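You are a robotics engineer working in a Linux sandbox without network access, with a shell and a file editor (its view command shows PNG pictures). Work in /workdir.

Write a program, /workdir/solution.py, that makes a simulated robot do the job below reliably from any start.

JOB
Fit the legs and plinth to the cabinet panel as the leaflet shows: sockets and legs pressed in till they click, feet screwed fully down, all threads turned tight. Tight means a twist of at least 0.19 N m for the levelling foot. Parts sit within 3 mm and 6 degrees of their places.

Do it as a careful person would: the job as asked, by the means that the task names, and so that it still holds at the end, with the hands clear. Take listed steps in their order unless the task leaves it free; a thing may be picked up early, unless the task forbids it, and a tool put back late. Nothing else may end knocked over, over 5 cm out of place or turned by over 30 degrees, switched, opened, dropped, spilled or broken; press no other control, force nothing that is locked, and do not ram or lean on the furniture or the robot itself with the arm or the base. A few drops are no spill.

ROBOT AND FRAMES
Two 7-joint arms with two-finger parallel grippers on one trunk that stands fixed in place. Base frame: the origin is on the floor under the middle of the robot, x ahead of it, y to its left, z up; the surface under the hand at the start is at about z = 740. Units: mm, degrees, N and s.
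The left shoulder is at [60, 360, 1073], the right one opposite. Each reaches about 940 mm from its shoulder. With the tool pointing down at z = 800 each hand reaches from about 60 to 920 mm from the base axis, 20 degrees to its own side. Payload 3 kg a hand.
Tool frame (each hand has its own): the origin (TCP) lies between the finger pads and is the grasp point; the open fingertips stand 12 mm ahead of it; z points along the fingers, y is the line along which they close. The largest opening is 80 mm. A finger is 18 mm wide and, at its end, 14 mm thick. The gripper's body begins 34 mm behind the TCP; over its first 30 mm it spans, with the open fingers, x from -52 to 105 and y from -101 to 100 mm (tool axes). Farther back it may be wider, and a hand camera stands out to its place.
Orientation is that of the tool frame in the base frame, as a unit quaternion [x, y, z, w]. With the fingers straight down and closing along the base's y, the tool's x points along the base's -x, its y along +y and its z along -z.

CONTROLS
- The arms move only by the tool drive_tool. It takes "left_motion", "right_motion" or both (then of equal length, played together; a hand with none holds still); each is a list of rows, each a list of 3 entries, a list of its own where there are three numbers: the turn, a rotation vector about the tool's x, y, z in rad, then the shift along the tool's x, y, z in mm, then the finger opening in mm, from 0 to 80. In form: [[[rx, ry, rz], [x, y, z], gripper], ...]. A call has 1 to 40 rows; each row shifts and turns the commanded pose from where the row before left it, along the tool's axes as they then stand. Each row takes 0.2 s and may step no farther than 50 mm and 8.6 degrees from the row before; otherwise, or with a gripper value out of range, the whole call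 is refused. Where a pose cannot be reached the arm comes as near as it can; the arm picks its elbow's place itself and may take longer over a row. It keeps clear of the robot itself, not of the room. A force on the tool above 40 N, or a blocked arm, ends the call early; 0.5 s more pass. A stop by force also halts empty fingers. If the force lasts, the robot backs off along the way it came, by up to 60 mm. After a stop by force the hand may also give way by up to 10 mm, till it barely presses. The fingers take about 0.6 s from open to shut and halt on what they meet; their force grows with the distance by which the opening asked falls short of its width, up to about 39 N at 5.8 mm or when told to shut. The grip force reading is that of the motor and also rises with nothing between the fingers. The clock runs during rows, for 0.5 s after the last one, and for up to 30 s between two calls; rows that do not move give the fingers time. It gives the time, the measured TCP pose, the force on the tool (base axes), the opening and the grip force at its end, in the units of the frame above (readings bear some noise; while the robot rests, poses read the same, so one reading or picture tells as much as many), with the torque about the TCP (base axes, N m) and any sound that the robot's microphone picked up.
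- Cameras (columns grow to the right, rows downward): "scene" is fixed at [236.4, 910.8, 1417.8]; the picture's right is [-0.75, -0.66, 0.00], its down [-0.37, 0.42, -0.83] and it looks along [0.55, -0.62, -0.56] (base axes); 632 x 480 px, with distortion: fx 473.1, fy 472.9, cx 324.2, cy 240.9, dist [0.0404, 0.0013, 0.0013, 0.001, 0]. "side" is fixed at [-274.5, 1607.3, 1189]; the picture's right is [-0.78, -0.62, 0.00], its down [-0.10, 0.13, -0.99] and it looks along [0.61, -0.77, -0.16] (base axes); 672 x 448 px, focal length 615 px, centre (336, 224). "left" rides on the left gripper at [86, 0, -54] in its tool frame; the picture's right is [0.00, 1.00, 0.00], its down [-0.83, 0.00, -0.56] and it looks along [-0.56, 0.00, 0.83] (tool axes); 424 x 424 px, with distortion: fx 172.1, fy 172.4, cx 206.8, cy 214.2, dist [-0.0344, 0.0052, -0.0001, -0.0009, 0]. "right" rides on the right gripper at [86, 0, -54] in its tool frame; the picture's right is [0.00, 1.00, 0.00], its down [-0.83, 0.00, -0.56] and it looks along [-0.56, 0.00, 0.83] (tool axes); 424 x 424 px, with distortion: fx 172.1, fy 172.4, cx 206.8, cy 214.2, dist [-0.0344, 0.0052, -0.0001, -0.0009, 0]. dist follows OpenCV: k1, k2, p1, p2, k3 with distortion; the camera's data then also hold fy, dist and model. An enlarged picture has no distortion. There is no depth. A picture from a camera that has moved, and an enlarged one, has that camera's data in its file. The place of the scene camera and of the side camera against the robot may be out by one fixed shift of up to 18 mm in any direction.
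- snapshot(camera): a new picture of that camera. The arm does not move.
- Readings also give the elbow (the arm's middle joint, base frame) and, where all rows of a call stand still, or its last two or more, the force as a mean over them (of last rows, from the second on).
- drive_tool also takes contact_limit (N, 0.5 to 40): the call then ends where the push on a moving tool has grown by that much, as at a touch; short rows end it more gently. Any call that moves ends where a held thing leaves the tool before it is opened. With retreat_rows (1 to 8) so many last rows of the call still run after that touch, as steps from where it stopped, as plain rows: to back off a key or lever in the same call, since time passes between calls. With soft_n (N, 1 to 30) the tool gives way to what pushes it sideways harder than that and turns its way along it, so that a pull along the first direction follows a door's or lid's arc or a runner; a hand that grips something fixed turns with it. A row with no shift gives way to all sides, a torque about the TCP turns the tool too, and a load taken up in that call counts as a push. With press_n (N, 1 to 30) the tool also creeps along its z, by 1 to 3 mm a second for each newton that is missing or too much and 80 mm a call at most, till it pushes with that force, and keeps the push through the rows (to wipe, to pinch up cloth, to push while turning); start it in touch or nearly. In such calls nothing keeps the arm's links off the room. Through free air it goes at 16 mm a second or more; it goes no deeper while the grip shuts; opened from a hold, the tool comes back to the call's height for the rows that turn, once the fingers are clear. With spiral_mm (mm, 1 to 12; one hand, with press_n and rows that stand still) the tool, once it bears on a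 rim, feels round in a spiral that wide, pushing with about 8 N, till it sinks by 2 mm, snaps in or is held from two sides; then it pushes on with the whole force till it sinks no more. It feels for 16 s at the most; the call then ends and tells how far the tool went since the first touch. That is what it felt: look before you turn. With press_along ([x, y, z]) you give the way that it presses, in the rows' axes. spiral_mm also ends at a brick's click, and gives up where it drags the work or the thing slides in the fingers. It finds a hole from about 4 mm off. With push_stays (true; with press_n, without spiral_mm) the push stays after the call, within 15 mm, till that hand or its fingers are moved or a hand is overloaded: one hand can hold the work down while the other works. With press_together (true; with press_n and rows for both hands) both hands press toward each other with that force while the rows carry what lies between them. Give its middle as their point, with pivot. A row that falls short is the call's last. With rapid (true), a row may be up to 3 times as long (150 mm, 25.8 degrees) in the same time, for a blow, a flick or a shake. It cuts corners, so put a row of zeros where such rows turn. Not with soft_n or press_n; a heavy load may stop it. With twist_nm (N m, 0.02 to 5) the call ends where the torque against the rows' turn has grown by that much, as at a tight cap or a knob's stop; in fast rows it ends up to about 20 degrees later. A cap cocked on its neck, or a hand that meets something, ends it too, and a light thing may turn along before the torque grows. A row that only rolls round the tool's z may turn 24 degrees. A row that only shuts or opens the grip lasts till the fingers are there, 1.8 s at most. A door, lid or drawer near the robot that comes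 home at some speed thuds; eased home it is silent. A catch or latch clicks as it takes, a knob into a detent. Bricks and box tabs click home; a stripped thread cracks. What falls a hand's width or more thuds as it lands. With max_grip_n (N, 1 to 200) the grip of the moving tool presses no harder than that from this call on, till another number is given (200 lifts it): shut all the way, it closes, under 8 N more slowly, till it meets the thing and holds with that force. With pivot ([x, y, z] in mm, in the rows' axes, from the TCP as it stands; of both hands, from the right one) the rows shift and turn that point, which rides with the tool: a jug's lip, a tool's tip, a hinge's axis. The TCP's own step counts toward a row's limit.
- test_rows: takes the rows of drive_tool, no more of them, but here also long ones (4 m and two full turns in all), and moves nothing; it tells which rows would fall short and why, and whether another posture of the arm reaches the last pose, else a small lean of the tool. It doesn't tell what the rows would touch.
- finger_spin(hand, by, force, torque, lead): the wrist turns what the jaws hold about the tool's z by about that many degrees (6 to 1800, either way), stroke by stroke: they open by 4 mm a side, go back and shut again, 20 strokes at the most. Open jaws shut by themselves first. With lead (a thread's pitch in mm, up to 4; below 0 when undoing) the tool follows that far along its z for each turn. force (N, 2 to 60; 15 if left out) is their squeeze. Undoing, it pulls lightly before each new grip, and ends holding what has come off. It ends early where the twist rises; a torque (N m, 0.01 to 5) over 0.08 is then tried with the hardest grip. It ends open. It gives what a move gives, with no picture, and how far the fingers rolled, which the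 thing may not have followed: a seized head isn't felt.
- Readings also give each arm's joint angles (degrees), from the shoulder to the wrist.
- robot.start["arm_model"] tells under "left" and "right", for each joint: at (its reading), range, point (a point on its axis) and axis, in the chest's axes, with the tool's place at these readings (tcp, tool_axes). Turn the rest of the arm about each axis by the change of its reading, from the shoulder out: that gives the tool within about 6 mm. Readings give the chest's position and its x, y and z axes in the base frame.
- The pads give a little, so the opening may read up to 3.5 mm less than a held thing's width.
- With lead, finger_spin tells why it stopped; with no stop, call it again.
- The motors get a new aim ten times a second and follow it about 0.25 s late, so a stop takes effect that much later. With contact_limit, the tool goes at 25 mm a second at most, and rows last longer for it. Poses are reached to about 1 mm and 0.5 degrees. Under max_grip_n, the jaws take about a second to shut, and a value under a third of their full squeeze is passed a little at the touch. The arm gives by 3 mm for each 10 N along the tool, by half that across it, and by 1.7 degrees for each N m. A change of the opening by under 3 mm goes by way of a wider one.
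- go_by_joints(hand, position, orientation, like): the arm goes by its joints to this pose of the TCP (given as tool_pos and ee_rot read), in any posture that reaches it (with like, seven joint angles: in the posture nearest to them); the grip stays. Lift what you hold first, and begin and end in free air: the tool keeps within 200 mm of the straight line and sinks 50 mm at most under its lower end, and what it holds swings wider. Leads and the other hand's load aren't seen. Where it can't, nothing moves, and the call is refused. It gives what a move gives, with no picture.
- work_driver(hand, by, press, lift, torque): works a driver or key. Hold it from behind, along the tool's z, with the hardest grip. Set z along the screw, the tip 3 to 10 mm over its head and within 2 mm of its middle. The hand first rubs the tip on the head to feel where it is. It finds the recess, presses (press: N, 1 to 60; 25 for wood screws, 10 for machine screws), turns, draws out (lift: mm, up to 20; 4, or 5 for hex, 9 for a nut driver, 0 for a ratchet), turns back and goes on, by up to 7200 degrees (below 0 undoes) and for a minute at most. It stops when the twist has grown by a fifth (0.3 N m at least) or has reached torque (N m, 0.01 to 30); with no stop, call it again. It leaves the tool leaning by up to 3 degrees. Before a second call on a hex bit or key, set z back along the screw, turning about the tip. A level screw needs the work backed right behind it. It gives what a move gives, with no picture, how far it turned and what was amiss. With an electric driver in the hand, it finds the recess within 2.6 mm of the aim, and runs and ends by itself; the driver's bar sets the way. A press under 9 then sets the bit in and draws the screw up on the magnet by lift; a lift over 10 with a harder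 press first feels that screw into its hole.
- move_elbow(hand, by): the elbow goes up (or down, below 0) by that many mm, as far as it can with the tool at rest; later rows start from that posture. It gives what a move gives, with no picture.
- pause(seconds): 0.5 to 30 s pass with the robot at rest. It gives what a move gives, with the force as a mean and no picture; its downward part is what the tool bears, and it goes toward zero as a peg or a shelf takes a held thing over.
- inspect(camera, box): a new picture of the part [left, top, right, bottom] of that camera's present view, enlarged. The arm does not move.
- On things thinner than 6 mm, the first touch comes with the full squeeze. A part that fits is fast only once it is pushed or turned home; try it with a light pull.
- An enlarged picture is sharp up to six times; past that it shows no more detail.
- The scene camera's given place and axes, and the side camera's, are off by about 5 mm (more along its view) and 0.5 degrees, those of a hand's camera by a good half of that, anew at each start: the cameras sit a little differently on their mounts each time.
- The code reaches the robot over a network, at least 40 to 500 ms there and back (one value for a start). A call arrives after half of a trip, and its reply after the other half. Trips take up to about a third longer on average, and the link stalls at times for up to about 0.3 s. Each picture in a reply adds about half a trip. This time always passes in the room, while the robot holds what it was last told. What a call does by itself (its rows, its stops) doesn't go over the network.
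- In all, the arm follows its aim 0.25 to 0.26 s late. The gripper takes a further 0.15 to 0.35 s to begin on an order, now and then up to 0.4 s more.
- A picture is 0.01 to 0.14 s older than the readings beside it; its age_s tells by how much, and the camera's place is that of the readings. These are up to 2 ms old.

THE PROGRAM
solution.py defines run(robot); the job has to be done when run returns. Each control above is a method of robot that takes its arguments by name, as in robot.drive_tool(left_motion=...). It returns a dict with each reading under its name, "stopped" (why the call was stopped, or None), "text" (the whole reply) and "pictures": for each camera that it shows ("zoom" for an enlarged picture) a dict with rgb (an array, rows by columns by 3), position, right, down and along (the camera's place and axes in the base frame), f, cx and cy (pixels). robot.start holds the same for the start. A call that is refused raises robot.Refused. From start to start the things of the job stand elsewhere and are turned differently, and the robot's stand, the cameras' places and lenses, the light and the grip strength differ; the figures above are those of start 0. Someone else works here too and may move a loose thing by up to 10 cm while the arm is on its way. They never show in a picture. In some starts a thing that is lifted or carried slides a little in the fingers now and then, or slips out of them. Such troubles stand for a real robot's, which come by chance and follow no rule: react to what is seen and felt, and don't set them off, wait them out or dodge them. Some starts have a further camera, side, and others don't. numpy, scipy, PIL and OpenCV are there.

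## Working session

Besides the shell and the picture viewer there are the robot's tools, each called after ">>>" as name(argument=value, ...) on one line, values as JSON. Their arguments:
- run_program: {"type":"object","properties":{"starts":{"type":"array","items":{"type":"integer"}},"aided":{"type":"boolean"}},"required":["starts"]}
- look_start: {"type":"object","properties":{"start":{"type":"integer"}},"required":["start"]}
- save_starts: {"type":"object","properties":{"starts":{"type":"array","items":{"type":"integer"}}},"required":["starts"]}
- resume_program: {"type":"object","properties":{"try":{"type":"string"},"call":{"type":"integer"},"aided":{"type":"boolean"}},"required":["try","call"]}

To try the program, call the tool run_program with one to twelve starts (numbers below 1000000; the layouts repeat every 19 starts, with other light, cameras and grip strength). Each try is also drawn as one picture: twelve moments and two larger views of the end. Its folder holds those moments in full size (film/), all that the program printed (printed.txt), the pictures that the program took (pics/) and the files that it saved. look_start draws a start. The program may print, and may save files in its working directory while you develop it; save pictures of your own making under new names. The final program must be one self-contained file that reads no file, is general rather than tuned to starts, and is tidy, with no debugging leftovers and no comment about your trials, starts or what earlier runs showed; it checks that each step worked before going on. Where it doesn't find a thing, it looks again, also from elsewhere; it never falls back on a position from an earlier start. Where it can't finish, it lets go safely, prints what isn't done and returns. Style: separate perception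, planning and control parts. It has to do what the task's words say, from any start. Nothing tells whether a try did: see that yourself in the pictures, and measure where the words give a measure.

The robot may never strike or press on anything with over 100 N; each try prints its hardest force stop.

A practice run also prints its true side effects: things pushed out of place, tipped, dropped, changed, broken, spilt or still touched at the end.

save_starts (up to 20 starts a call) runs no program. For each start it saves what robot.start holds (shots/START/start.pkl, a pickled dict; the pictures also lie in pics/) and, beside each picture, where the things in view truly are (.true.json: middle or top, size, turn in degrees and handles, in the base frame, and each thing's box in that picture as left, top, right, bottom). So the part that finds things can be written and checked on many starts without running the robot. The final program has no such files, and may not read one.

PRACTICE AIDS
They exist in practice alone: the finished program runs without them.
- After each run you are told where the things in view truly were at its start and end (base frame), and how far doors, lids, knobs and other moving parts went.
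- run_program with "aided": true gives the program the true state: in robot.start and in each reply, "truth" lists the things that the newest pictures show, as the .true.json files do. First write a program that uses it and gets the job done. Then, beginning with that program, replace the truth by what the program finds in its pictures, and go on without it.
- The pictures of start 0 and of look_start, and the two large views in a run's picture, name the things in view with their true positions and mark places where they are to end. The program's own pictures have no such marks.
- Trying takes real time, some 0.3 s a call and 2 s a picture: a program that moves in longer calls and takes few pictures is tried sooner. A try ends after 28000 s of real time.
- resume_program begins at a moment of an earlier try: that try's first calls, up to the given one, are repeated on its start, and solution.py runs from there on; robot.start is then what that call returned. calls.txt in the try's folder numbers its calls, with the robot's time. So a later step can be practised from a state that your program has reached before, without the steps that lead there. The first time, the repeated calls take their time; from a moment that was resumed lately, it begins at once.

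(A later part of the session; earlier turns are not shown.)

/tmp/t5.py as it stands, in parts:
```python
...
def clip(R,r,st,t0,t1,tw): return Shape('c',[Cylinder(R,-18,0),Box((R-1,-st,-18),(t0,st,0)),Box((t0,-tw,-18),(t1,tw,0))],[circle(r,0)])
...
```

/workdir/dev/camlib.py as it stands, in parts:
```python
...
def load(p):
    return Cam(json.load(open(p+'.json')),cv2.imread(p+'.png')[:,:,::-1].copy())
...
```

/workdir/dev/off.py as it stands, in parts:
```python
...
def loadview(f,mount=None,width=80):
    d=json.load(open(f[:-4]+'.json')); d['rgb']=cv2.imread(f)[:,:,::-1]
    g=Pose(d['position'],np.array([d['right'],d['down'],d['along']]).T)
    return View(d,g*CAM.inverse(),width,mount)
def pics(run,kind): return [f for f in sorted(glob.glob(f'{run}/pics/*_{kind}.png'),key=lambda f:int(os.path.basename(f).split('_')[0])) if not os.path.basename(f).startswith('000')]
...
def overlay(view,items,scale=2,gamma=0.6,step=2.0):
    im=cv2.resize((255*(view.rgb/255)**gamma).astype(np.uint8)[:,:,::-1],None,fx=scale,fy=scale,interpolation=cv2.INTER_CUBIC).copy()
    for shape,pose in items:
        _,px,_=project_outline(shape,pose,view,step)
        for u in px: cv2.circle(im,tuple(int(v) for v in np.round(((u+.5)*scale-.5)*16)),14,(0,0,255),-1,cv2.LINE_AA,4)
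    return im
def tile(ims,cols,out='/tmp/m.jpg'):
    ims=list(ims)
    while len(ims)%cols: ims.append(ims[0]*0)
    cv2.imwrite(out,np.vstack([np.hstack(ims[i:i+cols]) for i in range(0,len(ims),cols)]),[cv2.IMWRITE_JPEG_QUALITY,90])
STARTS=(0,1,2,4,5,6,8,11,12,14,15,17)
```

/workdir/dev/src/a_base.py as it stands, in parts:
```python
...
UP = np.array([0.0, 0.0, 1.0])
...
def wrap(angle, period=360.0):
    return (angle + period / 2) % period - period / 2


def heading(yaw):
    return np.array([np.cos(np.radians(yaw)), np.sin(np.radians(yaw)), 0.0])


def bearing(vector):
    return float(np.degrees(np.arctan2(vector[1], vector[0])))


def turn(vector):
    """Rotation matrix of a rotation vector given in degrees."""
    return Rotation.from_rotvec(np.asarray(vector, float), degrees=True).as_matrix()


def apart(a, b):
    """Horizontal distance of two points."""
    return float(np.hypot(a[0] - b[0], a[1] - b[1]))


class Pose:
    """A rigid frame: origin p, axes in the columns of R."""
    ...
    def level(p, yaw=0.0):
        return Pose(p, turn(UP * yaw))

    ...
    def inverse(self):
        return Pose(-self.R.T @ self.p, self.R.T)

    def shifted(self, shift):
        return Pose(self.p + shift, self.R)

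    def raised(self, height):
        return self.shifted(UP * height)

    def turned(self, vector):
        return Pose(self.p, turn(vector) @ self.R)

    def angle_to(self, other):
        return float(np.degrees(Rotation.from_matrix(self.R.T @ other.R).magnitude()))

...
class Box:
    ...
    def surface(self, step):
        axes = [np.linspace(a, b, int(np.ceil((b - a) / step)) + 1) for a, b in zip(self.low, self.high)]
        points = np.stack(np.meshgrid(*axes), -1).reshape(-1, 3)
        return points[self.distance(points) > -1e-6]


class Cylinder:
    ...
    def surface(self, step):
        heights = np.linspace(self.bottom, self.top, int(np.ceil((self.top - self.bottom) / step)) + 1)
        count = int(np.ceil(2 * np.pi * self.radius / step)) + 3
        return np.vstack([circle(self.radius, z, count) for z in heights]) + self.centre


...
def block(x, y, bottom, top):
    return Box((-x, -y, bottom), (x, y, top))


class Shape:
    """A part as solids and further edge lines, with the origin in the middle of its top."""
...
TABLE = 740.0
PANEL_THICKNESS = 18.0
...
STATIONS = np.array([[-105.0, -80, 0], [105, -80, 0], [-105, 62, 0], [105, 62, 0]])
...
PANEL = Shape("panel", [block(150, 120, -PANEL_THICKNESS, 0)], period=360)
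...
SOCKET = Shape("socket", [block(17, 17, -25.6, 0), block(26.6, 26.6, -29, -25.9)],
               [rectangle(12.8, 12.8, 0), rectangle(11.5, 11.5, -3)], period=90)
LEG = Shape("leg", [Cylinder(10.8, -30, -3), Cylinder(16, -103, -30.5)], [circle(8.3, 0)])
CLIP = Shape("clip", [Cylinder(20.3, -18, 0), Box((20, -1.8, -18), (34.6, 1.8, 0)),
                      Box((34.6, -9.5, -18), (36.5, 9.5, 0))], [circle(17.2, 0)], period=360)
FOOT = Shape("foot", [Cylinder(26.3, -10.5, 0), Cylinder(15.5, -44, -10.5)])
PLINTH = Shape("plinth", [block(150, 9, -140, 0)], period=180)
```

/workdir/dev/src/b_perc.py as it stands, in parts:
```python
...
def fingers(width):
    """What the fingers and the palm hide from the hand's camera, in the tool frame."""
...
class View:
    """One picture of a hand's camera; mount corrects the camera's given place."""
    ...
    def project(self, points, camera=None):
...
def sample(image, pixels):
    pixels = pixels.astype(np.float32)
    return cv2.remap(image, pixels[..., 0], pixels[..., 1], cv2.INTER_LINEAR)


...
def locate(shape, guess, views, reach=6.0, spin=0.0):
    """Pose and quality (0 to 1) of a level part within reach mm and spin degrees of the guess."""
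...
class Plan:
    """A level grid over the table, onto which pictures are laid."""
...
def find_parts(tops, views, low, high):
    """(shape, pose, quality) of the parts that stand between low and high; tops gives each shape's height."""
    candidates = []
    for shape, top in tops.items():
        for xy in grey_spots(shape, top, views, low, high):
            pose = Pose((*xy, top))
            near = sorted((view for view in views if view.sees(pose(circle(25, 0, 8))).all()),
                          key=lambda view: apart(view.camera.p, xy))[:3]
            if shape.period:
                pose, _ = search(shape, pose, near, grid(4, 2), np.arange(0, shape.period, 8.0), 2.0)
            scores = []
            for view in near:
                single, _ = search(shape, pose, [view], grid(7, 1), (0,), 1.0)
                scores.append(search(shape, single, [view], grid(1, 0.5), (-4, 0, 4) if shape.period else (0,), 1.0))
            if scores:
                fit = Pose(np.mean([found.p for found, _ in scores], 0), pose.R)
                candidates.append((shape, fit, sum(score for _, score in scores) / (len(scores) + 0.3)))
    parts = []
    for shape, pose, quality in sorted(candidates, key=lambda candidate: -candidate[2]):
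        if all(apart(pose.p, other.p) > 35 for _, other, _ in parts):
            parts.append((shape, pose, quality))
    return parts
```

View /tmp/m.jpg

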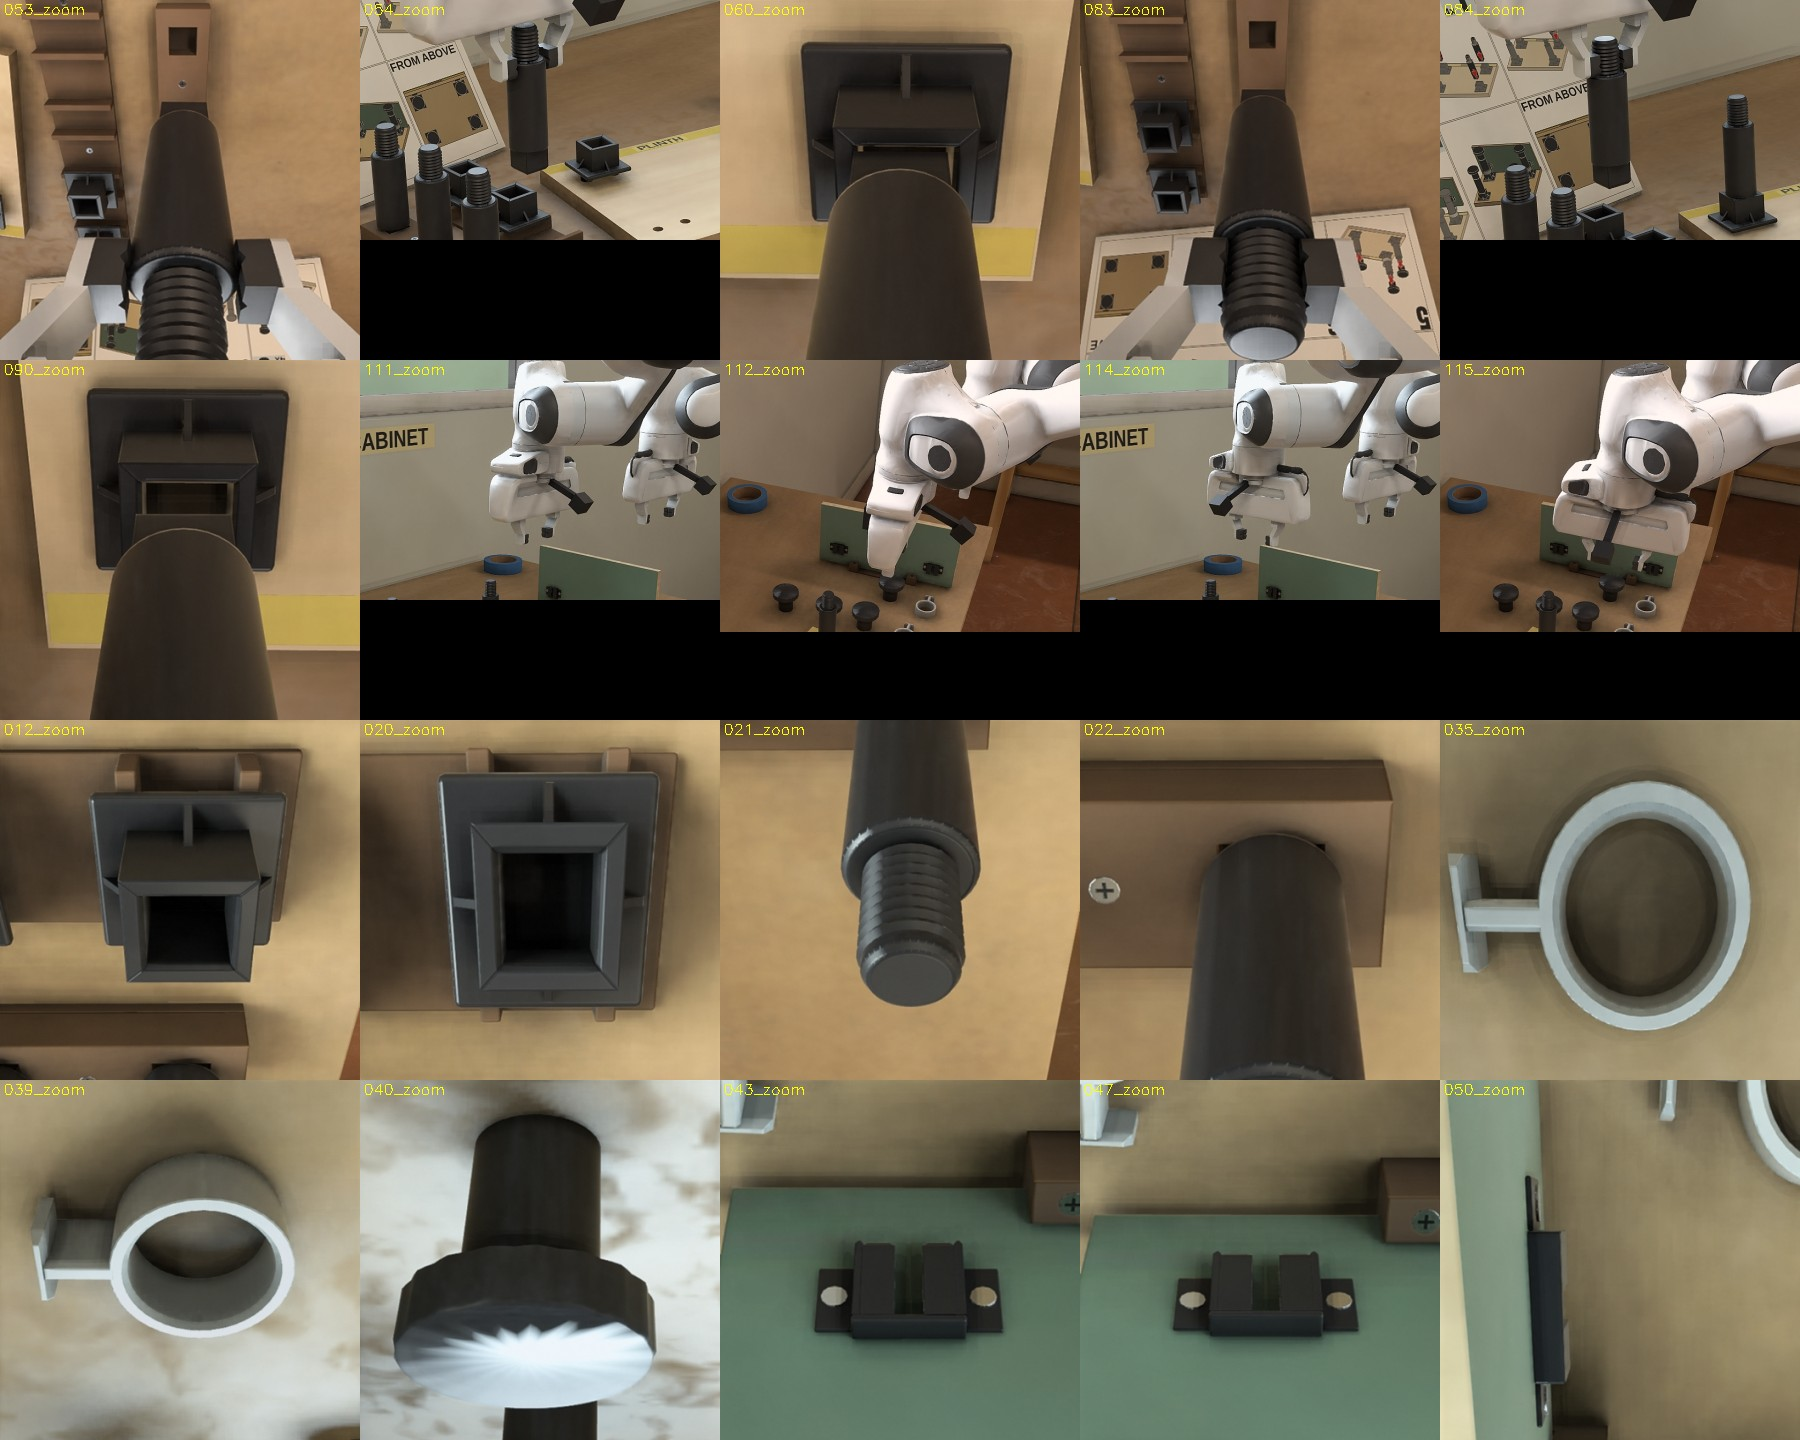

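```bash
cd /workdir; python - <<'E'
s=open('/workdir/dev/src/a_base.py').read()
a=s.index('PLINTH = Shape')
s=s[:a]+'''BRACKETS = [Box((x - 12, 9, -110), (x + 12, 16, -85)) for x in (-105, 105)]
PLINTH = Shape("plinth", [block(150, 9, -140, 0)] + BRACKETS, period=360)


@dataclass(frozen=True)
class Spec:
    """How a part is handled. Heights are those of its top; depth is that of the grasp below the top."""
    length: float
    lying: float
    seated: float
    depth: float
    width: float
    opening: float
    hover: float


SPECS = {
    SOCKET: Spec(length=41, lying=48, seated=30, depth=1, width=33, opening=56, hover=70),
    LEG: Spec(length=123, lying=128, seated=133, depth=16, width=21, opening=44, hover=75),
    CLIP: Spec(length=18, lying=18, seated=48, depth=-4, width=40.5, opening=60, hover=50),
    FOOT: Spec(length=44, lying=44, seated=149, depth=6, width=53, opening=74, hover=50),
    PLINTH: Spec(length=140, lying=146, seated=140, depth=16, width=17.5, opening=56, hover=30),
}


'''
open('/workdir/dev/src/a_base.py','w').write(s)
s=open('/workdir/dev/src/b_perc.py').read()
s=s.replace('''        if all(apart(pose.p, other.p) > 35 for _, other, _ in parts):
            parts.append((shape, pose, quality))
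    return parts
''','''        if quality > 0.26 and all(apart(pose.p, other.p) > 35 for _, other in parts):
            parts.append((shape, pose))
    return parts
''').replace('"""(shape, pose, quality) of the parts that stand between low and high; tops gives each shape\'s height."""','"""(shape, pose) of the parts between low and high, the clearest first; tops gives each shape\'s height."""')
s+='''def find_plinth(views, low, high, top):
    """The upright plinth by its green face; its y axis points to the side that bears the brackets."""
    face = [(x, 9, z) for x in (-140, -60, 0, 60, 140) for z in (-8, -50, -132)]
    around = ([(x, 9, z) for x in (-162, 162) for z in (-10, -70, -130)]
              + [(x, y, z) for x in (-130, 0, 130) for y, z in ((-3, 0), (22, -146))])
    signs = np.r_[np.ones(len(face)), -np.ones(len(around))]
    plan = Plan(low, high, 8.0)
    places = np.dstack([plan.xy, np.full(plan.xy.shape[:2], top)]).reshape(-1, 1, 3)
    greens = [cv2.GaussianBlur(np.clip(np.log((v.rgb[..., 1] + 10) / (v.rgb[..., 0] + 10)) / 0.08 + 0.3, 0, 1), (0, 0), 2)
              for v in views]
    best, best_score = None, 0.4 * len(face)
    for yaw in range(-180, 180, 6):
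        pose = Pose.level((0, 0, 0), yaw)
        score = np.zeros(len(places))
        for view, green in zip(views, greens):
            facing = (view.camera.p - places[:, 0]) @ pose.R[:, 1] > 30
            if facing.any():
                score[facing] += sample(green, view.project(places[facing] + pose(face + around))) @ signs
        if score.max() > best_score:
            best, best_score = pose.shifted(places[score.argmax(), 0]), score.max()
    if best is None:
        return None
    return max((locate(PLINTH, best.turned(UP * flip), views, 12, 8) for flip in (0, 180)), key=lambda fit: fit[1])[0]


'''
open('/workdir/dev/src/b_perc.py','w').write(s)
E
cat > /tmp/t8.py <<'E'
exec(open('/workdir/dev/off.py').read())
ims=[]
for s in STARTS:
    V=[loadview(f) for f in pics(f'runs/011_start{s}','right')[1:]]
    t0=time.time(); p=find_plinth(V,(600,-400),(900,0),886)
    print(s,p.p,round(p.yaw,1),round(time.time()-t0,1),[round(locate(PLINTH,p.turned(UP*f),V,3,3)[1],2) for f in (0,180)])
    if s==0:
        ims+=[overlay(v,[(PLINTH,p)],step=4) for v in V]
        for f in ('043','047'):
            v=loadview(f'runs/004_start0/pics/{f}_zoom.png'); q,_=locate(PLINTH,Pose((732,-207,886)),[v],6,0); print(q.p); ims.append(overlay(v,[(PLINTH,q)]))
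tile(ims,2)
E
python /tmp/t8.py
```

```text
0 [ 733.47 -217.09  886.  ] -0.1 2.3 [0.45, 0.44]
[ 729.36 -211.06  886.  ]
[ 728.65 -215.09  886.  ]
1 [ 735.5  -211.44  886.  ] -179.8 2.4 [0.44, 0.42]
2 [ 729.32 -211.68  886.  ] 179.9 2.5 [0.46, 0.45]
4 [ 731.8  -211.36  886.  ] 179.5 2.2 [0.34, 0.31]
5 [ 738.86 -213.62  886.  ] -179.8 2.2 [0.34, 0.3]
6 [ 732.1 -211.7  886. ] 179.8 2.2 [0.4, 0.4]
8 [ 733.46 -213.36  886.  ] 179.8 2.1 [0.43, 0.41]
11 [ 732.64 -213.55  886.  ] 179.7 2.3 [0.41, 0.4]
12 [ 732.21 -214.32  886.  ] -0.1 2.3 [0.36, 0.36]
14 [ 730.29 -213.27  886.  ] -0.1 2.3 [0.5, 0.49]
15 [ 732.16 -215.32  886.  ] 179.9 2.1 [0.32, 0.3]
17 [ 734.76 -214.83  886.  ] 180.0 2.3 [0.42, 0.42]
```

View /tmp/m.jpg

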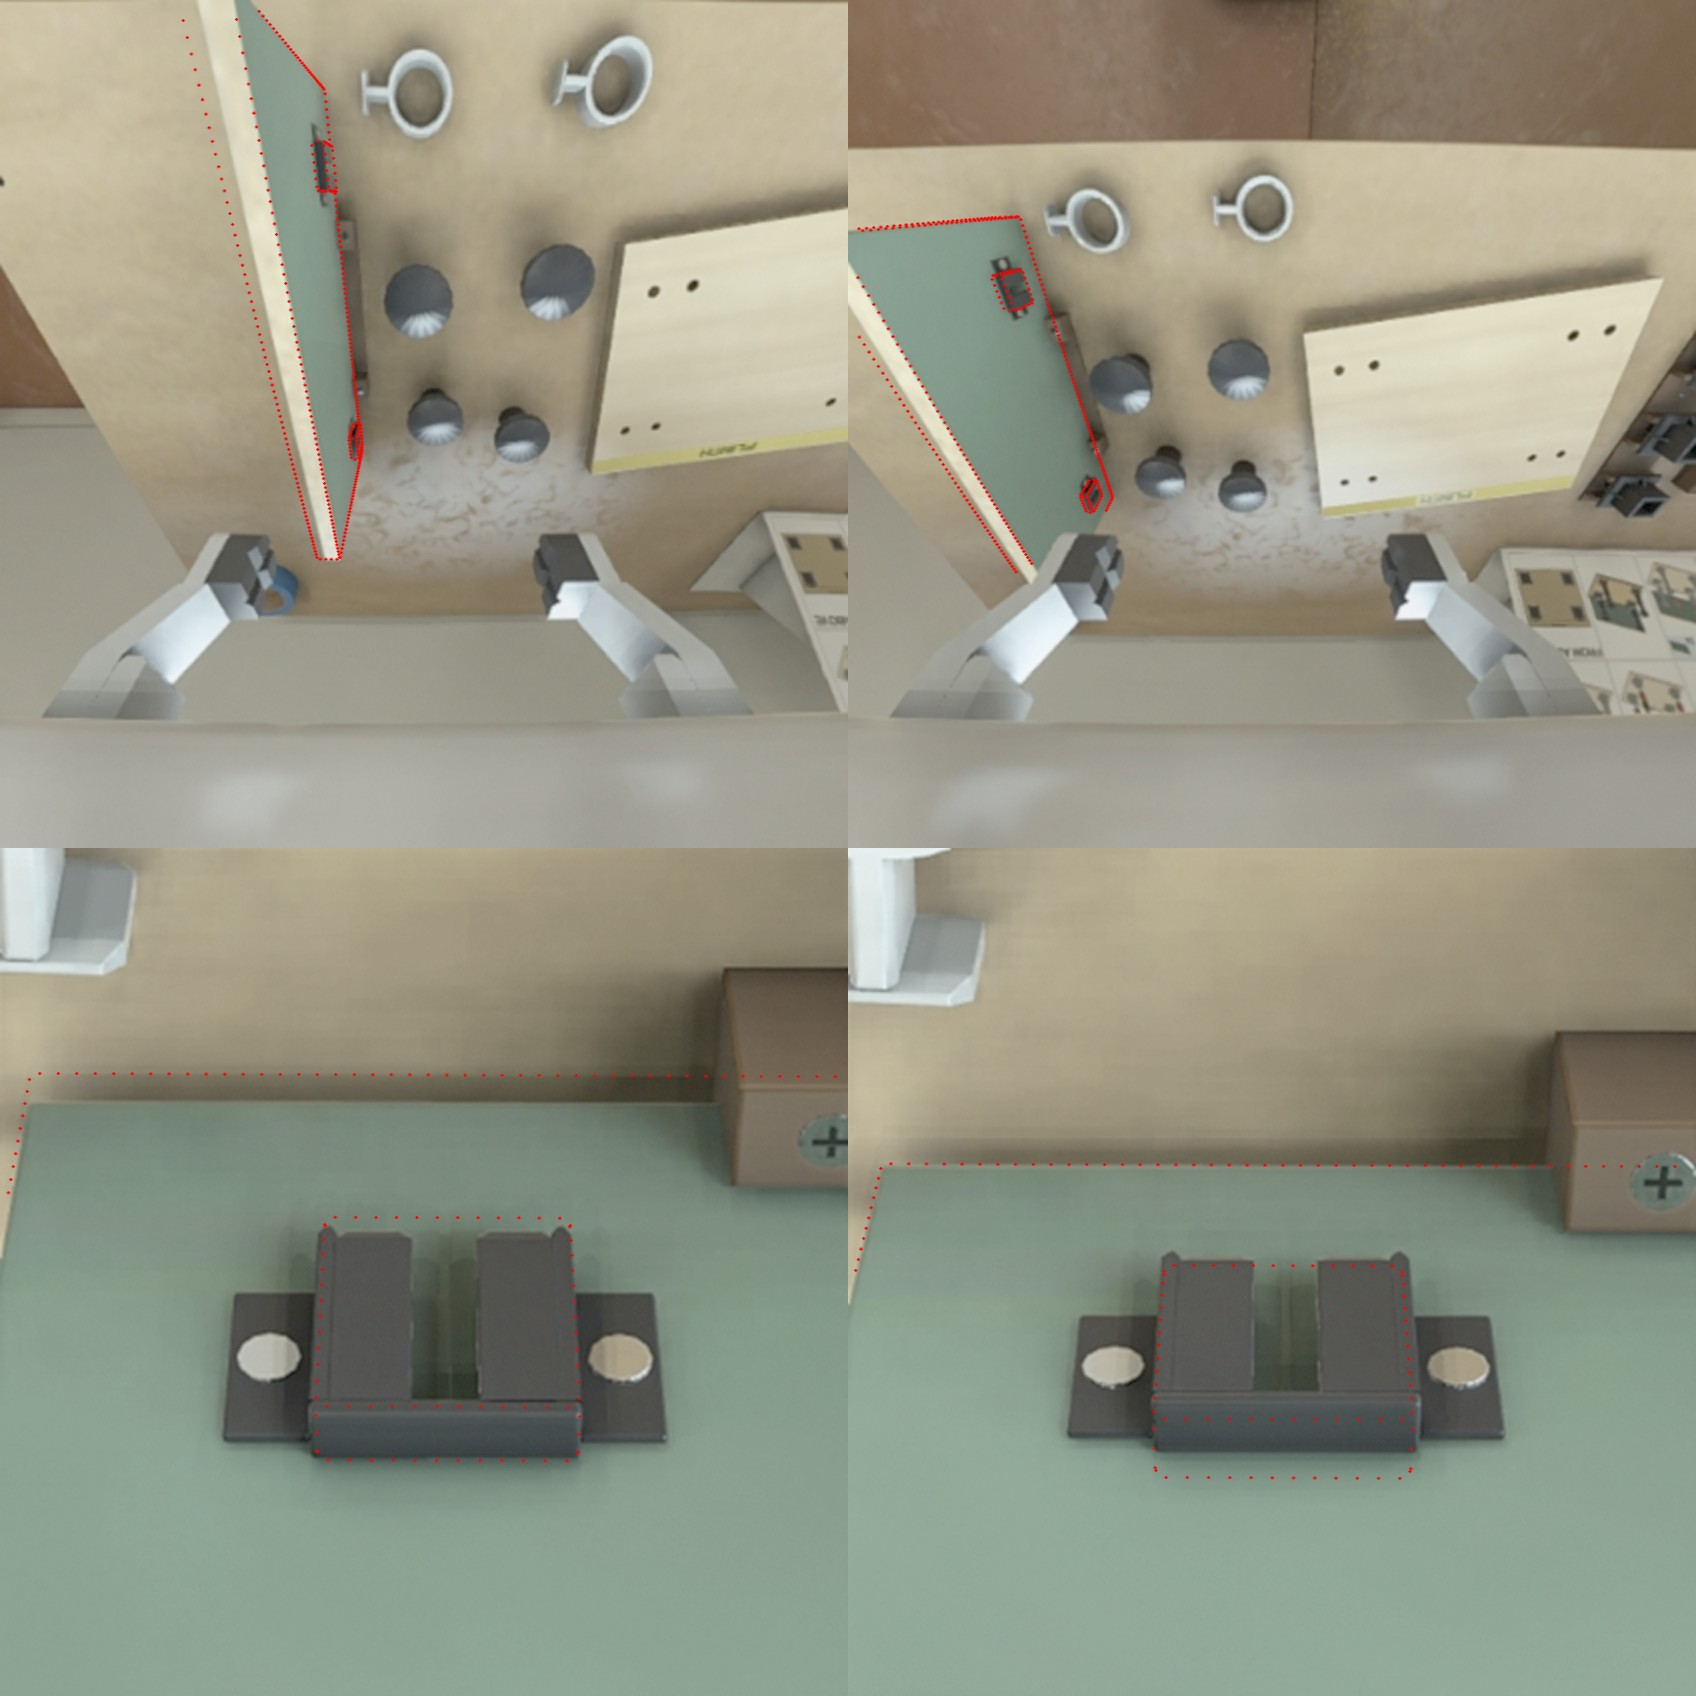

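```bash
cd /workdir; python - <<'E'
s=open('/workdir/dev/src/a_base.py').read()
s=s.replace('''BRACKETS = [Box((x - 12, 9, -110), (x + 12, 16, -85)) for x in (-105, 105)]
PLINTH = Shape("plinth", [block(150, 9, -140, 0)] + BRACKETS, period=360)''','''BRACKETS = [Box((x - 12.2, 6, -114), (x + 12.2, 12, -89)) for x in (-105, 105)]
PLINTH = Shape("plinth", [block(150, 6, -140, 0)] + BRACKETS, period=360)
PLINTH_OFFSET = 105.0''').replace("depth=16, width=17.5, opening=56","depth=16, width=11.5, opening=50")
open('/workdir/dev/src/a_base.py','w').write(s)
s=open('/workdir/dev/src/b_perc.py').read()
s=s.replace("face = [(x, 9, z)","face = [(x, 6, z)").replace("[(x, 9, z) for x in (-162","[(x, 6, z) for x in (-162").replace("((-3, 0), (22, -146))","((-4, 0), (19, -146))")
s=s.replace('''    return max((locate(PLINTH, best.turned(UP * flip), views, 12, 8) for flip in (0, 180)), key=lambda fit: fit[1])[0]
''','''    pose, _ = locate(PLINTH, best, views, 12, 8)
    spots = np.array([[(x, 9, z) for x in (-112, -98, 98, 112)] for z in (-98, -65)], float)
    shades = [sample(view.light, view.project(pose(spots))) for view in views
              if pose.inverse()(view.camera.p)[1] > 80]
    darker = [bracket / board for shade in shades for bracket, board in shade.T if bracket * board > 0]
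    return pose.turned(UP * 180) if darker and np.median(darker) > 0.85 else pose
''')
open('/workdir/dev/src/b_perc.py','w').write(s)
E
python /tmp/t8.py
cat > dev/src/c_plan.py <<'E'
# ======================================================================================
# Planning
# ======================================================================================

FINGERS_DOWN = np.diag([-1.0, 1.0, -1.0])
HAND = np.vstack([solid.surface(12) for solid in (
    Box((-52, -101, -110), (45, 101, -34)), Box((45, -28, -90), (106, 28, -34)),
    Cylinder(88, -175, -110), Cylinder(60, -260, -175))])


def tool_pose(position, yaw, lean=(0, 0, 0)):
    """Fingers down and the camera behind the heading yaw, then leant by a level rotation vector."""
    return Pose(position, turn(lean) @ turn(UP * yaw) @ FINGERS_DOWN)


def attitude(tool):
    """The yaw and the lean that tool_pose takes to give this pose."""
    axis = np.cross(-UP, tool.R[:, 2])
    size = np.linalg.norm(axis)
    lean = axis / max(size, 1e-9) * np.degrees(np.arctan2(size, -tool.R[2, 2]))
    return bearing(-(turn(-lean) @ tool.R)[:, 0]), lean


def leaning(yaw, angle):
    """The lean that points the fingertips toward the heading yaw."""
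    return heading(yaw - 90) * angle


class Reach:
    """What one arm can reach: its wrist stays within an arm's length and within its range of roll."""

    LENGTH, WRIST_BACK, WRIST_ASIDE = 716.0, 207.0, 88.0

    def __init__(self, start, side):
        model = start["arm_model"][side]
        self.shoulder = np.array(start["chest position"]) + np.array(model["point"][0]) @ np.array(start["chest axes"])
        low, high = model["range"][6]
        self.roll_middle = (low + high) / 2 * (1 if side == "left" else -1)
        self.roll_range = (high - low) / 2

    def wrist(self, tool):
        along = tool.R[:, 2]
        point = tool.p - along * self.WRIST_BACK
        inward = self.shoulder - point
        inward -= along * (inward @ along)
        return point + inward / np.linalg.norm(inward) * self.WRIST_ASIDE

    def slack(self, tool):
        return self.LENGTH - np.linalg.norm(self.wrist(tool) - self.shoulder)

    def roll(self, tool):
        """The wrist's roll, from the middle of its range."""
        return wrap(attitude(tool)[0] - bearing(tool.p - self.shoulder) - self.roll_middle)

    def allows(self, tool, slack=0.0):
        return self.slack(tool) >= slack and abs(self.roll(tool)) < self.roll_range - 20

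    def pulled_in(self, tool):
        """The nearest pose at the same height that is within the arm's length."""
        inward = heading(bearing(self.shoulder - tool.p))
        for _ in range(20):
            if self.slack(tool) >= 0:
                break
            tool = tool.shifted(inward * (0.5 - self.slack(tool)))
        return tool

    def between(self, start, end, step, angle_step):
        """Poses from start (left out) to end, with the wrist rolling the way that its range allows."""
        (yaw0, lean0), (yaw1, lean1) = attitude(start), attitude(end)
        expected = self.roll(end) - self.roll(start) + wrap(bearing(end.p - self.shoulder) - bearing(start.p - self.shoulder))
        change = wrap(yaw1 - yaw0)
        if abs(change) > 25:
            change += 360 * round((expected - change) / 360)
        angle = np.hypot(change, np.linalg.norm(lean1 - lean0)) * 1.05
        count = int(max(1, np.ceil(np.linalg.norm(end.p - start.p) / step), np.ceil(angle / angle_step)))
        return [tool_pose(start.p + (end.p - start.p) * t, yaw0 + change * t, lean0 + (lean1 - lean0) * t)
                for t in np.arange(1, count + 1) / count]


@dataclass(eq=False)
class Thing:
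    shape: Shape
    pose: Pose

    def distance(self, points):
        return self.shape.distance(self.pose.inverse()(points))


class Bench:
    """What is known of the table: the panel, the parts on it, the loose parts and the racks."""

    def __init__(self):
        self.panel = None
        self.fitted = {}
        self.loose = []
        self.racks = []

    @property
    def table(self):
        return self.panel.p[2] - PANEL_THICKNESS if self.panel else TABLE

    def seat(self, shape, station):
        """Where a part belongs; a clip's head and the plinth's brackets face each other."""
        height = UP * SPECS[shape].seated
        if shape is PLINTH:
            return self.panel * Pose.level(height + [0, PLINTH_OFFSET, 0], 180)
        return self.panel * Pose.level(STATIONS[station] + height, 90 if shape is CLIP else 0)

    def assembly(self):
        return [Thing(PANEL, self.panel)] + [Thing(shape, self.panel * place) for (shape, _), place in self.fitted.items()]

    def obstacles(self, *without):
        things = self.loose + self.racks + (self.assembly() if self.panel else [])
        return [thing for thing in things if thing not in without]


def hand_points(reach, tool, opening, load=None):
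    """Points on the fingers, the hand, the wrist, the forearm and the load."""
    half = opening / 2
    finger = np.vstack([Box((-9, half, -12), (9, half + 14, 12)).surface(6),
                        Box((-12, half, -34), (12, half + 26, -14)).surface(8)])
    points = [tool(HAND), tool(finger), tool(finger * [1, -1, 1])]
    wrist = reach.wrist(tool)
    along = (reach.shoulder - wrist) / np.linalg.norm(reach.shoulder - wrist)
    aside = np.cross(along, UP)
    points += [wrist + along * s + aside * a - UP * b
               for s in range(-30, 240, 15) for a, b in ((0, 65), (50, 45), (-50, 45), (68, 0), (-68, 0))]
    if load:
        points.append((tool * load.pose)(load.shape.surface(10)))
    return np.vstack(points)


def clearance(points, things, cap=60.0):
    nearest = cap
    for thing in things:
        close = points[points[:, 2] < thing.pose.p[2] + nearest]
        if len(close):
            nearest = min(nearest, thing.distance(close).min())
    return nearest


def plan_route(reach, start, goal, opening, load, things):
    """Waypoints up, across and down, at the lowest height that clears everything."""
    for height in np.arange(max(start.p[2], goal.p[2]), 1120, 15.0):
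        over = [reach.pulled_in(pose.raised(height - pose.p[2])) for pose in (start, goal)]
        if all(clearance(hand_points(reach, pose, opening, load), things, 23) >= 22
               for pose in over[:1] + reach.between(*over, 20, 12)):
            return over + [goal]
    return [reach.pulled_in(pose.raised(1120 - pose.p[2])) for pose in (start, goal)] + [goal]


def grasp_options(reach, thing, upright):
    """Tool poses that grasp the thing, the least leant first."""
    shape, pose = thing.shape, thing.pose
    point = pose(-UP * SPECS[shape].depth)
    offsets = {SOCKET: (0, 180), LEG: (0, 90, 180, 270), PLINTH: (0, 180), FOOT: range(0, 360, 15),
               CLIP: [base + offset for offset in (0, -20, 20, -40, 40) for base in (0, 180)]}[shape]
    yaws = [pose.yaw + offset for offset in offsets]
    yield [tool_pose(point, yaw) for yaw in yaws]
    for angle in (1.5, 3, 4.5):
        yield [tool_pose(point, yaw, leaning(bearing(point - reach.shoulder), angle)) for yaw in yaws]
    if not upright:
        for angle in (10, 17, 24, 31, 38, 45):
            yield [tool_pose(point, yaw, leaning(yaw, sign * angle)) for yaw in yaws for sign in (-1, 1)]


def approach_of(grasp, thing):
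    """Where the hand waits and looks before it closes in."""
    return grasp.shifted(-grasp.R[:, 2] * (SPECS[thing.shape].depth + 48))


def plan_grasp(reach, thing, things, table, upright=True, suits=lambda grasp: True):
    """The grasp with room for the hand that leans least, or None."""
    opening = SPECS[thing.shape].opening
    for options in grasp_options(reach, thing, upright):
        rated = []
        for grasp in options:
            if reach.allows(grasp) and reach.allows(approach_of(grasp, thing), -2) and suits(grasp):
                points = np.vstack([hand_points(reach, pose, opening) for pose in (grasp, approach_of(grasp, thing))])
                room = clearance(points, things, 20)
                if room > 7 and points[:, 2].min() > table + 5:
                    skew = abs(wrap(attitude(grasp)[0] - thing.pose.yaw, 180)) if thing.shape is CLIP else 0
                    rated.append((room - abs(reach.roll(grasp) + reach.roll_middle) / 30 - skew / 5, grasp))
        if rated:
            return max(rated, key=lambda entry: entry[0])[1]
    return None


def tool_for(reach, seat, load):
    """The tool pose that puts the load on its seat, turned as its symmetry and the wrist allow best."""
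    steps = {SOCKET: 180, LEG: 90, FOOT: 15}.get(load.shape, 360)
    options = [seat * Pose.level((0, 0, 0), yaw) * load.pose.inverse() for yaw in range(0, 360, steps)]
    options = [tool for tool in options if reach.allows(tool, -1)]
    return min(options, key=lambda tool: abs(reach.roll(tool) + reach.roll_middle), default=None)


def plan_spot(carrier, fetcher, load, bench, reserved):
    """The tool pose at which the carrier puts its load down so that the fetcher can take it upright."""
    things = bench.obstacles() + reserved
    top = bench.table + SPECS[load.shape].length
    rack_y = max(rack.pose.p[1] for rack in bench.racks)
    near_x = bench.panel.p[0] - 120 if not reserved else reserved[-1].pose.p[0] - 100
    spots = np.array([(x, y, top) for x in np.arange(near_x, near_x + 200, 15) for y in np.arange(-200, rack_y + 280, 15)])
    room = np.min([thing.distance(spots - UP * (top - bench.table - 5)) for thing in things], 0)
    for spot in spots[np.argsort(-np.minimum(room, 130) + abs(spots[:, 0] - near_x - 60) / 20)][:int((room > 50).sum())]:
        if not fetcher.allows(tool_pose(spot, 0), 12):
            continue
        for yaw in (0, 30, -30, 60, -60, 90, -90, 180):
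            placed = Pose.level(spot, load.yaw + yaw)
            tool = placed * load.pose.inverse()
            if (carrier.allows(tool, 5) and carrier.allows(tool.raised(60))
                    and clearance(hand_points(carrier, tool, 80), things, 15) > 12
                    and plan_grasp(fetcher, Thing(load.shape, placed), things, bench.table)):
                return tool
    return None


def panel_path(start, end, pivot_x):
    """Panel poses: slide to the place where it is turned, turn, slide on."""
    spot = np.array([pivot_x, end.p[1], start.p[2]])
    change = wrap(end.yaw - start.yaw)
    stops = [(start.p, 0.0), (spot, 0.0), (spot, change), (end.p, change)]
    poses = []
    for (p0, yaw0), (p1, yaw1) in zip(stops, stops[1:]):
        count = int(max(np.ceil(apart(p0, p1) / 8), np.ceil(abs(yaw1 - yaw0) / 3)))
        poses += [Pose.level(p0 + (p1 - p0) * t, start.yaw + yaw0 + (yaw1 - yaw0) * t)
                  for t in np.arange(1, count + 1) / max(count, 1)]
    return poses


def work_pose(bench):
    """Where the left hand reaches all four legs upright and the right hand the plinth's edge."""
    rack_edge = min(rack.pose.p[1] - 32 for rack in bench.racks if rack.pose.p[1] > bench.panel.p[1])
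    return Pose.level((690, min(200, rack_edge - np.hypot(150, 120) - 10), bench.panel.p[2]), 180)


@dataclass
class Drag:
    station: int
    handle: Pose
    path: list
    blockers: list


def plan_drag(reach, bench, stations, height):
    """How to pull the panel to its work pose by a part on it, with the fewest loose parts in the way."""
    goal, rim, best = work_pose(bench), PANEL.surface(9), None
    for pivot_x in np.linspace(goal.p[0], bench.panel.p[0] + 30, 7):
        path = panel_path(bench.panel, goal, pivot_x)
        swept = np.vstack([pose(rim[rim[:, 2] == -9]) for pose in path])
        gaps = [thing.distance(swept).min() for thing in bench.loose]
        blockers = [thing for thing, gap in zip(bench.loose, gaps) if gap < 9]
        for station, yaw in itertools.product(stations, (0, 180)):
            handle = tool_pose(STATIONS[station] + UP * height, yaw)
            if all(reach.allows(pose * handle, 8) for pose in path):
                roll = max(abs(reach.roll(pose * handle)) for pose in path)
                cost = 100 * len(blockers) - min([gap for gap in gaps if gap >= 9] + [25]) + roll / 20
                if best is None or cost < best[0]:
                    best = cost, Drag(station, handle, path, blockers)
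    return best and best[1]


E
cat > dev/src/d_ctrl.py <<'E'
# ======================================================================================
# Control
# ======================================================================================

class Blocked(Failure):
    """The arm met something, or fell short, where it should have moved freely."""


class Slipped(Failure):
    """The load has left the fingers."""


class Arm:
    """One arm. Rows are steps from the commanded pose, so that pose (aim) is tracked here."""

    STIFFNESS = np.array([6.7, 6.7, 3.3])

    def __init__(self, robot, side):
        self.robot, self.side = robot, side
        self.reach = Reach(robot.start, side)
        self.mount = Pose()
        self.load = None
        self.heard = ""
        self.read(robot.start)
        self.aim, self.opening = self.pose, 80.0
        self.lens = self.look()
        self.lens_place = self.pose.inverse() * self.lens.given

    def read(self, reply):
        value = lambda name: reply[f"{self.side}_{name}"]
        self.pose = Pose(value("tool_pos"), Rotation.from_quat(value("ee_rot")).as_matrix())
        self.force = np.array(reply.get(f"{self.side}_mean force", value("force")), float)
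        self.width = value("width")
        self.heard += " ".join(line for line in reply["text"].split("\n") if line.startswith("heard"))
        return reply["stopped"]

    def look(self, points=None):
        """A picture of the hand's camera; with points, one enlarged to show them."""
        if points is None:
            picture = self.robot.snapshot(camera=self.side)["pictures"][self.side]
        else:
            pixels = self.lens.project(points, self.pose * self.lens_place * self.mount)
            size = self.lens.light.shape[0]
            span = np.clip(np.ptp(pixels, axis=0).max() + 12, 72, size)
            corner = np.clip((pixels.min(0) + pixels.max(0) - span) / 2, 0, size - span)
            box = [int(round(edge)) for edge in (*corner, *(corner + span))]
            picture = self.robot.inspect(camera=self.side, box=box)["pictures"]["zoom"]
        return View(picture, self.pose, self.width, self.mount)

    def drive(self, poses, **limits):
        """Play one row for each pose; gives the reason of a stop, or None."""
        for first in range(0, len(poses), 40):
            rows, last = [], self.aim
            for pose in poses[first:first + 40]:
                step = last.inverse() * pose
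                rows.append([Rotation.from_matrix(step.R).as_rotvec().tolist(), step.p.tolist(), float(self.opening)])
                last = pose
            stopped = self.read(self.robot.drive_tool(**{f"{self.side}_motion": rows}, **limits))
            self.aim = last
            if stopped and self.load and self.width < SPECS[self.load.shape].width - 5:
                self.aim = self.pose
                raise Slipped(f"the {self.load.shape.name} slipped out of the fingers")
            if stopped:
                return stopped
        return None

    def move(self, *waypoints, step=40.0, rest=1):
        """Go through the waypoints in free air."""
        poses, last = [], self.aim
        for waypoint in waypoints:
            if np.linalg.norm(waypoint.p - last.p) > 0.01 or waypoint.angle_to(last) > 0.01:
                poses += self.reach.between(last, waypoint, step, 8.0) + [waypoint] * rest
            last = waypoint
        stopped = self.drive(poses or [last])
        if stopped or np.linalg.norm(self.pose.p - last.p) > 8 or self.pose.angle_to(last) > 3:
            self.aim = self.pose
            raise Blocked(f"the {self.side} arm did not get through")

    def settle(self, goal, gain):
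        """A short move that also draws the tracked aim toward the measured pose."""
        self.move(goal, step=10)
        off = Rotation.from_matrix(self.pose.R @ self.aim.R.T).as_rotvec(degrees=True)
        self.aim = self.aim.shifted((self.pose.p - self.aim.p) * gain).turned(off * gain)

    def close_in(self, goal, heights):
        for height, gain in zip(heights, (0.5, 0.5, 0.35, 0.25)):
            self.settle(goal.raised(height), gain)

    def feel(self, goal, limit, step=1.5):
        """Go straight toward goal till something pushes back by limit; gives the way that is left."""
        start = self.aim
        way = goal.p - start.p
        if self.drive(self.reach.between(start, goal, step, 2.0), contact_limit=limit):
            share = (self.pose.p - self.force / self.STIFFNESS - start.p) @ way / (way @ way)
            self.aim = Pose(start.p + way * np.clip(share, 0, 1), goal.R)
            if self.force @ way > -0.3 * limit * np.linalg.norm(way):
                self.aim = Pose(self.pose.p, goal.R)
        return float((goal.p - self.pose.p) @ way / np.linalg.norm(way))

    def grip(self, opening):
        self.opening = opening
        self.drive([self.aim] * 2)

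    def press_till_click(self, depth):
        """Push down step by step, yielding sideways, till the part clicks."""
        floor = self.pose.p[2] - depth
        while "snap" not in self.heard and self.force[2] < 33 and self.aim.p[2] > floor:
            self.drive([self.aim.shifted(self.force * [0.12, 0.12, 0] - UP * 1.4)] * 3)
        return "snap" in self.heard

    def screw(self, angle, torque, lead):
        """Turn what the fingers hold; gives whether the twist rose to torque."""
        reply = self.robot.finger_spin(hand=self.side, by=angle, force=20, torque=torque, lead=lead)
        self.read(reply)
        self.aim, self.opening, self.load = self.pose, min(80.0, self.width), None
        return "rose to the torque" in reply["text"]


E
```

```text
0 [ 733.33 -214.07  886.  ] -0.1 1.8 [0.61, 0.62]
[ 728.89 -211.95  886.  ]
[ 728.67 -212.21  886.  ]
1 [ 735.42 -208.33  886.  ] 0.3 1.5 [0.59, 0.64]
2 [ 729.26 -208.57  886.  ] -0.1 1.5 [0.62, 0.63]
4 [ 731.81 -208.18  886.  ] -0.5 1.4 [0.39, 0.43]
5 [ 737.08 -210.41  886.  ] 0.3 1.6 [0.37, 0.42]
6 [ 731.77 -208.71  886.  ] -0.3 1.6 [0.57, 0.62]
8 [ 733.07 -210.21  886.  ] -0.2 1.4 [0.54, 0.54]
11 [ 732.16 -210.36  886.  ] -0.3 1.7 [0.52, 0.54]
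12 [ 731.87 -211.37  886.  ] -0.2 1.7 [0.48, 0.5]
14 [ 730.23 -210.11  886.  ] -0.1 1.5 [0.64, 0.64]
15 [ 732.13 -212.26  886.  ] -0.1 1.6 [0.42, 0.45]
17 [ 734.73 -211.8   886.  ] -0.0 1.5 [0.6, 0.63]
```

```bash
cd /workdir; grep -h -o -i "heard[^]]*\|the twist[^]]*\|stopped[^]]\{0,200\}" runs/00[5789]*/printed.txt | sort | uniq -c | sort -rn | head; grep -h -i "touch\|contact\|force on" runs/00[5789]*/printed.txt | cut -c1-420 | head -5; grep -h -i "twist" runs/00[789]*/printed.txt | cut -c1-900 | head -3
```

```text
      3 heard: snap'
      1 the twist at the wrist rose to the torque asked for t 301.0 43.6 ['stops so far: 3, the hardest at 40 N', 'fingers rolled: 235.0', 'strokes: 4'
      1 stopped in row 8 (left hand): the force on the tool changed by as much as was asked; the commanded pose now lies on the row's line, as far along as the tool got t 105.7 3.6 ['heard: snap'
      1 stopped in row 7 (left hand): the force on the tool changed by as much as was asked; the commanded pose now lies on the row's line, as far along as the tool got t 71.5 3.3 ['heard: snap'
      1 stopped in row 4 (left hand): the force on the tool changed by as much as was asked; the commanded pose now lies on the row's line, as far along as the tool got t 41.3 3.0 [
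      1 stopped in row 4 (left hand): the force on the tool changed by as much as was asked; the commanded pose now lies on the row's line, as far along as the tool got t 21.5 2.0 ["stopped in row 4 (left hand): the
      1 stopped in row 3 (right hand): the force on the tool passed its limit at 40 N (the readings are from after the stop); the commanded pose is now the measured one t 163.9 1.2 ['stops so far: 3, the hardest at 
      1 stopped in row 3 (left hand): the force on the tool passed its limit at 40 N (the readings are from after the stop) (hand on the other arm); the commanded pose is now the measured one t 156.6 1.1 ['left hand
      1 stopped in row 3 (left hand): the force on the tool changed by as much as was asked; the commanded pose now lies on the row's line, as far along as the tool got t 172.8 2.6 ['stops so far: 3, the hardest at 
      1 stopped in row 2 (left hand): the force on the tool changed by as much as was asked; the commanded pose now lies on the row's line, as far along as the tool got t 18.2 1.6 [
21 go left [667.91 277.09 779.88] err [ 0.59 -0.29 12.82] [ 0.16  0.01 -0.18] F [0.0, -0.5, -5.4] M [-0.02, 0.01, -0.13] w 33.1 38.6 stopped in row 4 (left hand): the force on the tool changed by as much as was asked; the commanded pose now lies on the row's line, as far along as the tool got t 21.5 2.0 ["stopped in row 4 (left hand): the force on the tool changed by as much as was asked; the commanded pose now lies 
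13 go left [796.55 301.38 779.24] err [ 1.15 -0.78 22.96] [-0.25 -0.06  0.29] F [-0.6, 1.3, 0.3] M [0.01, -0.03, 0.01] w 33.0 24.9 stopped in row 2 (left hand): the force on the tool changed by as much as was asked; the commanded pose now lies on the row's line, as far along as the tool got t 18.2 1.6 []
29 go left [757.64  92.12 781.  ] err [ 0.56  1.88 16.1 ] [-0.21 -0.47 -0.03] F [2.0, 0.8, 0.9] M [0.07, -0.09, 0.0] w 33.5 24.8 stopped in row 4 (left hand): the force on the tool changed by as much as was asked; the commanded pose now lies on the row's line, as far along as the tool got t 41.3 3.0 []
52 go left [796.23 298.9  846.88] err [ 2.27 -0.1  22.82] [-0.2   0.36  0.09] F [0.9, 0.4, -4.9] M [0.04, -0.01, 0.04] w 31.0 24.9 stopped in row 7 (left hand): the force on the tool changed by as much as was asked; the commanded pose now lies on the row's line, as far along as the tool got t 71.5 3.3 ['heard: snap']
78 go left [759.25  90.71 865.08] err [-0.95  1.29 10.62] [ 0.13  0.1  -0.14] F [0.9, 1.0, -2.5] M [0.06, -0.1, -0.01] w 21.1 25.5 stopped in row 8 (left hand): the force on the tool changed by as much as was asked; the commanded pose now lies on the row's line, as far along as the tool got t 105.7 3.6 ['heard: snap']
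90 spin left [761.08  90.88 917.88] err [ -1.78   2.72 -10.68] [ -0.24  -0.12 -48.77] F [0.2, -0.4, -0.3] M [0.02, 0.01, 0.0] w 67.3 0.2 the twist at the wrist rose to the torque asked for t 301.0 43.6 ['stops so far: 3, the hardest at 40 N', 'fingers rolled: 235.0', 'strokes: 4']
```

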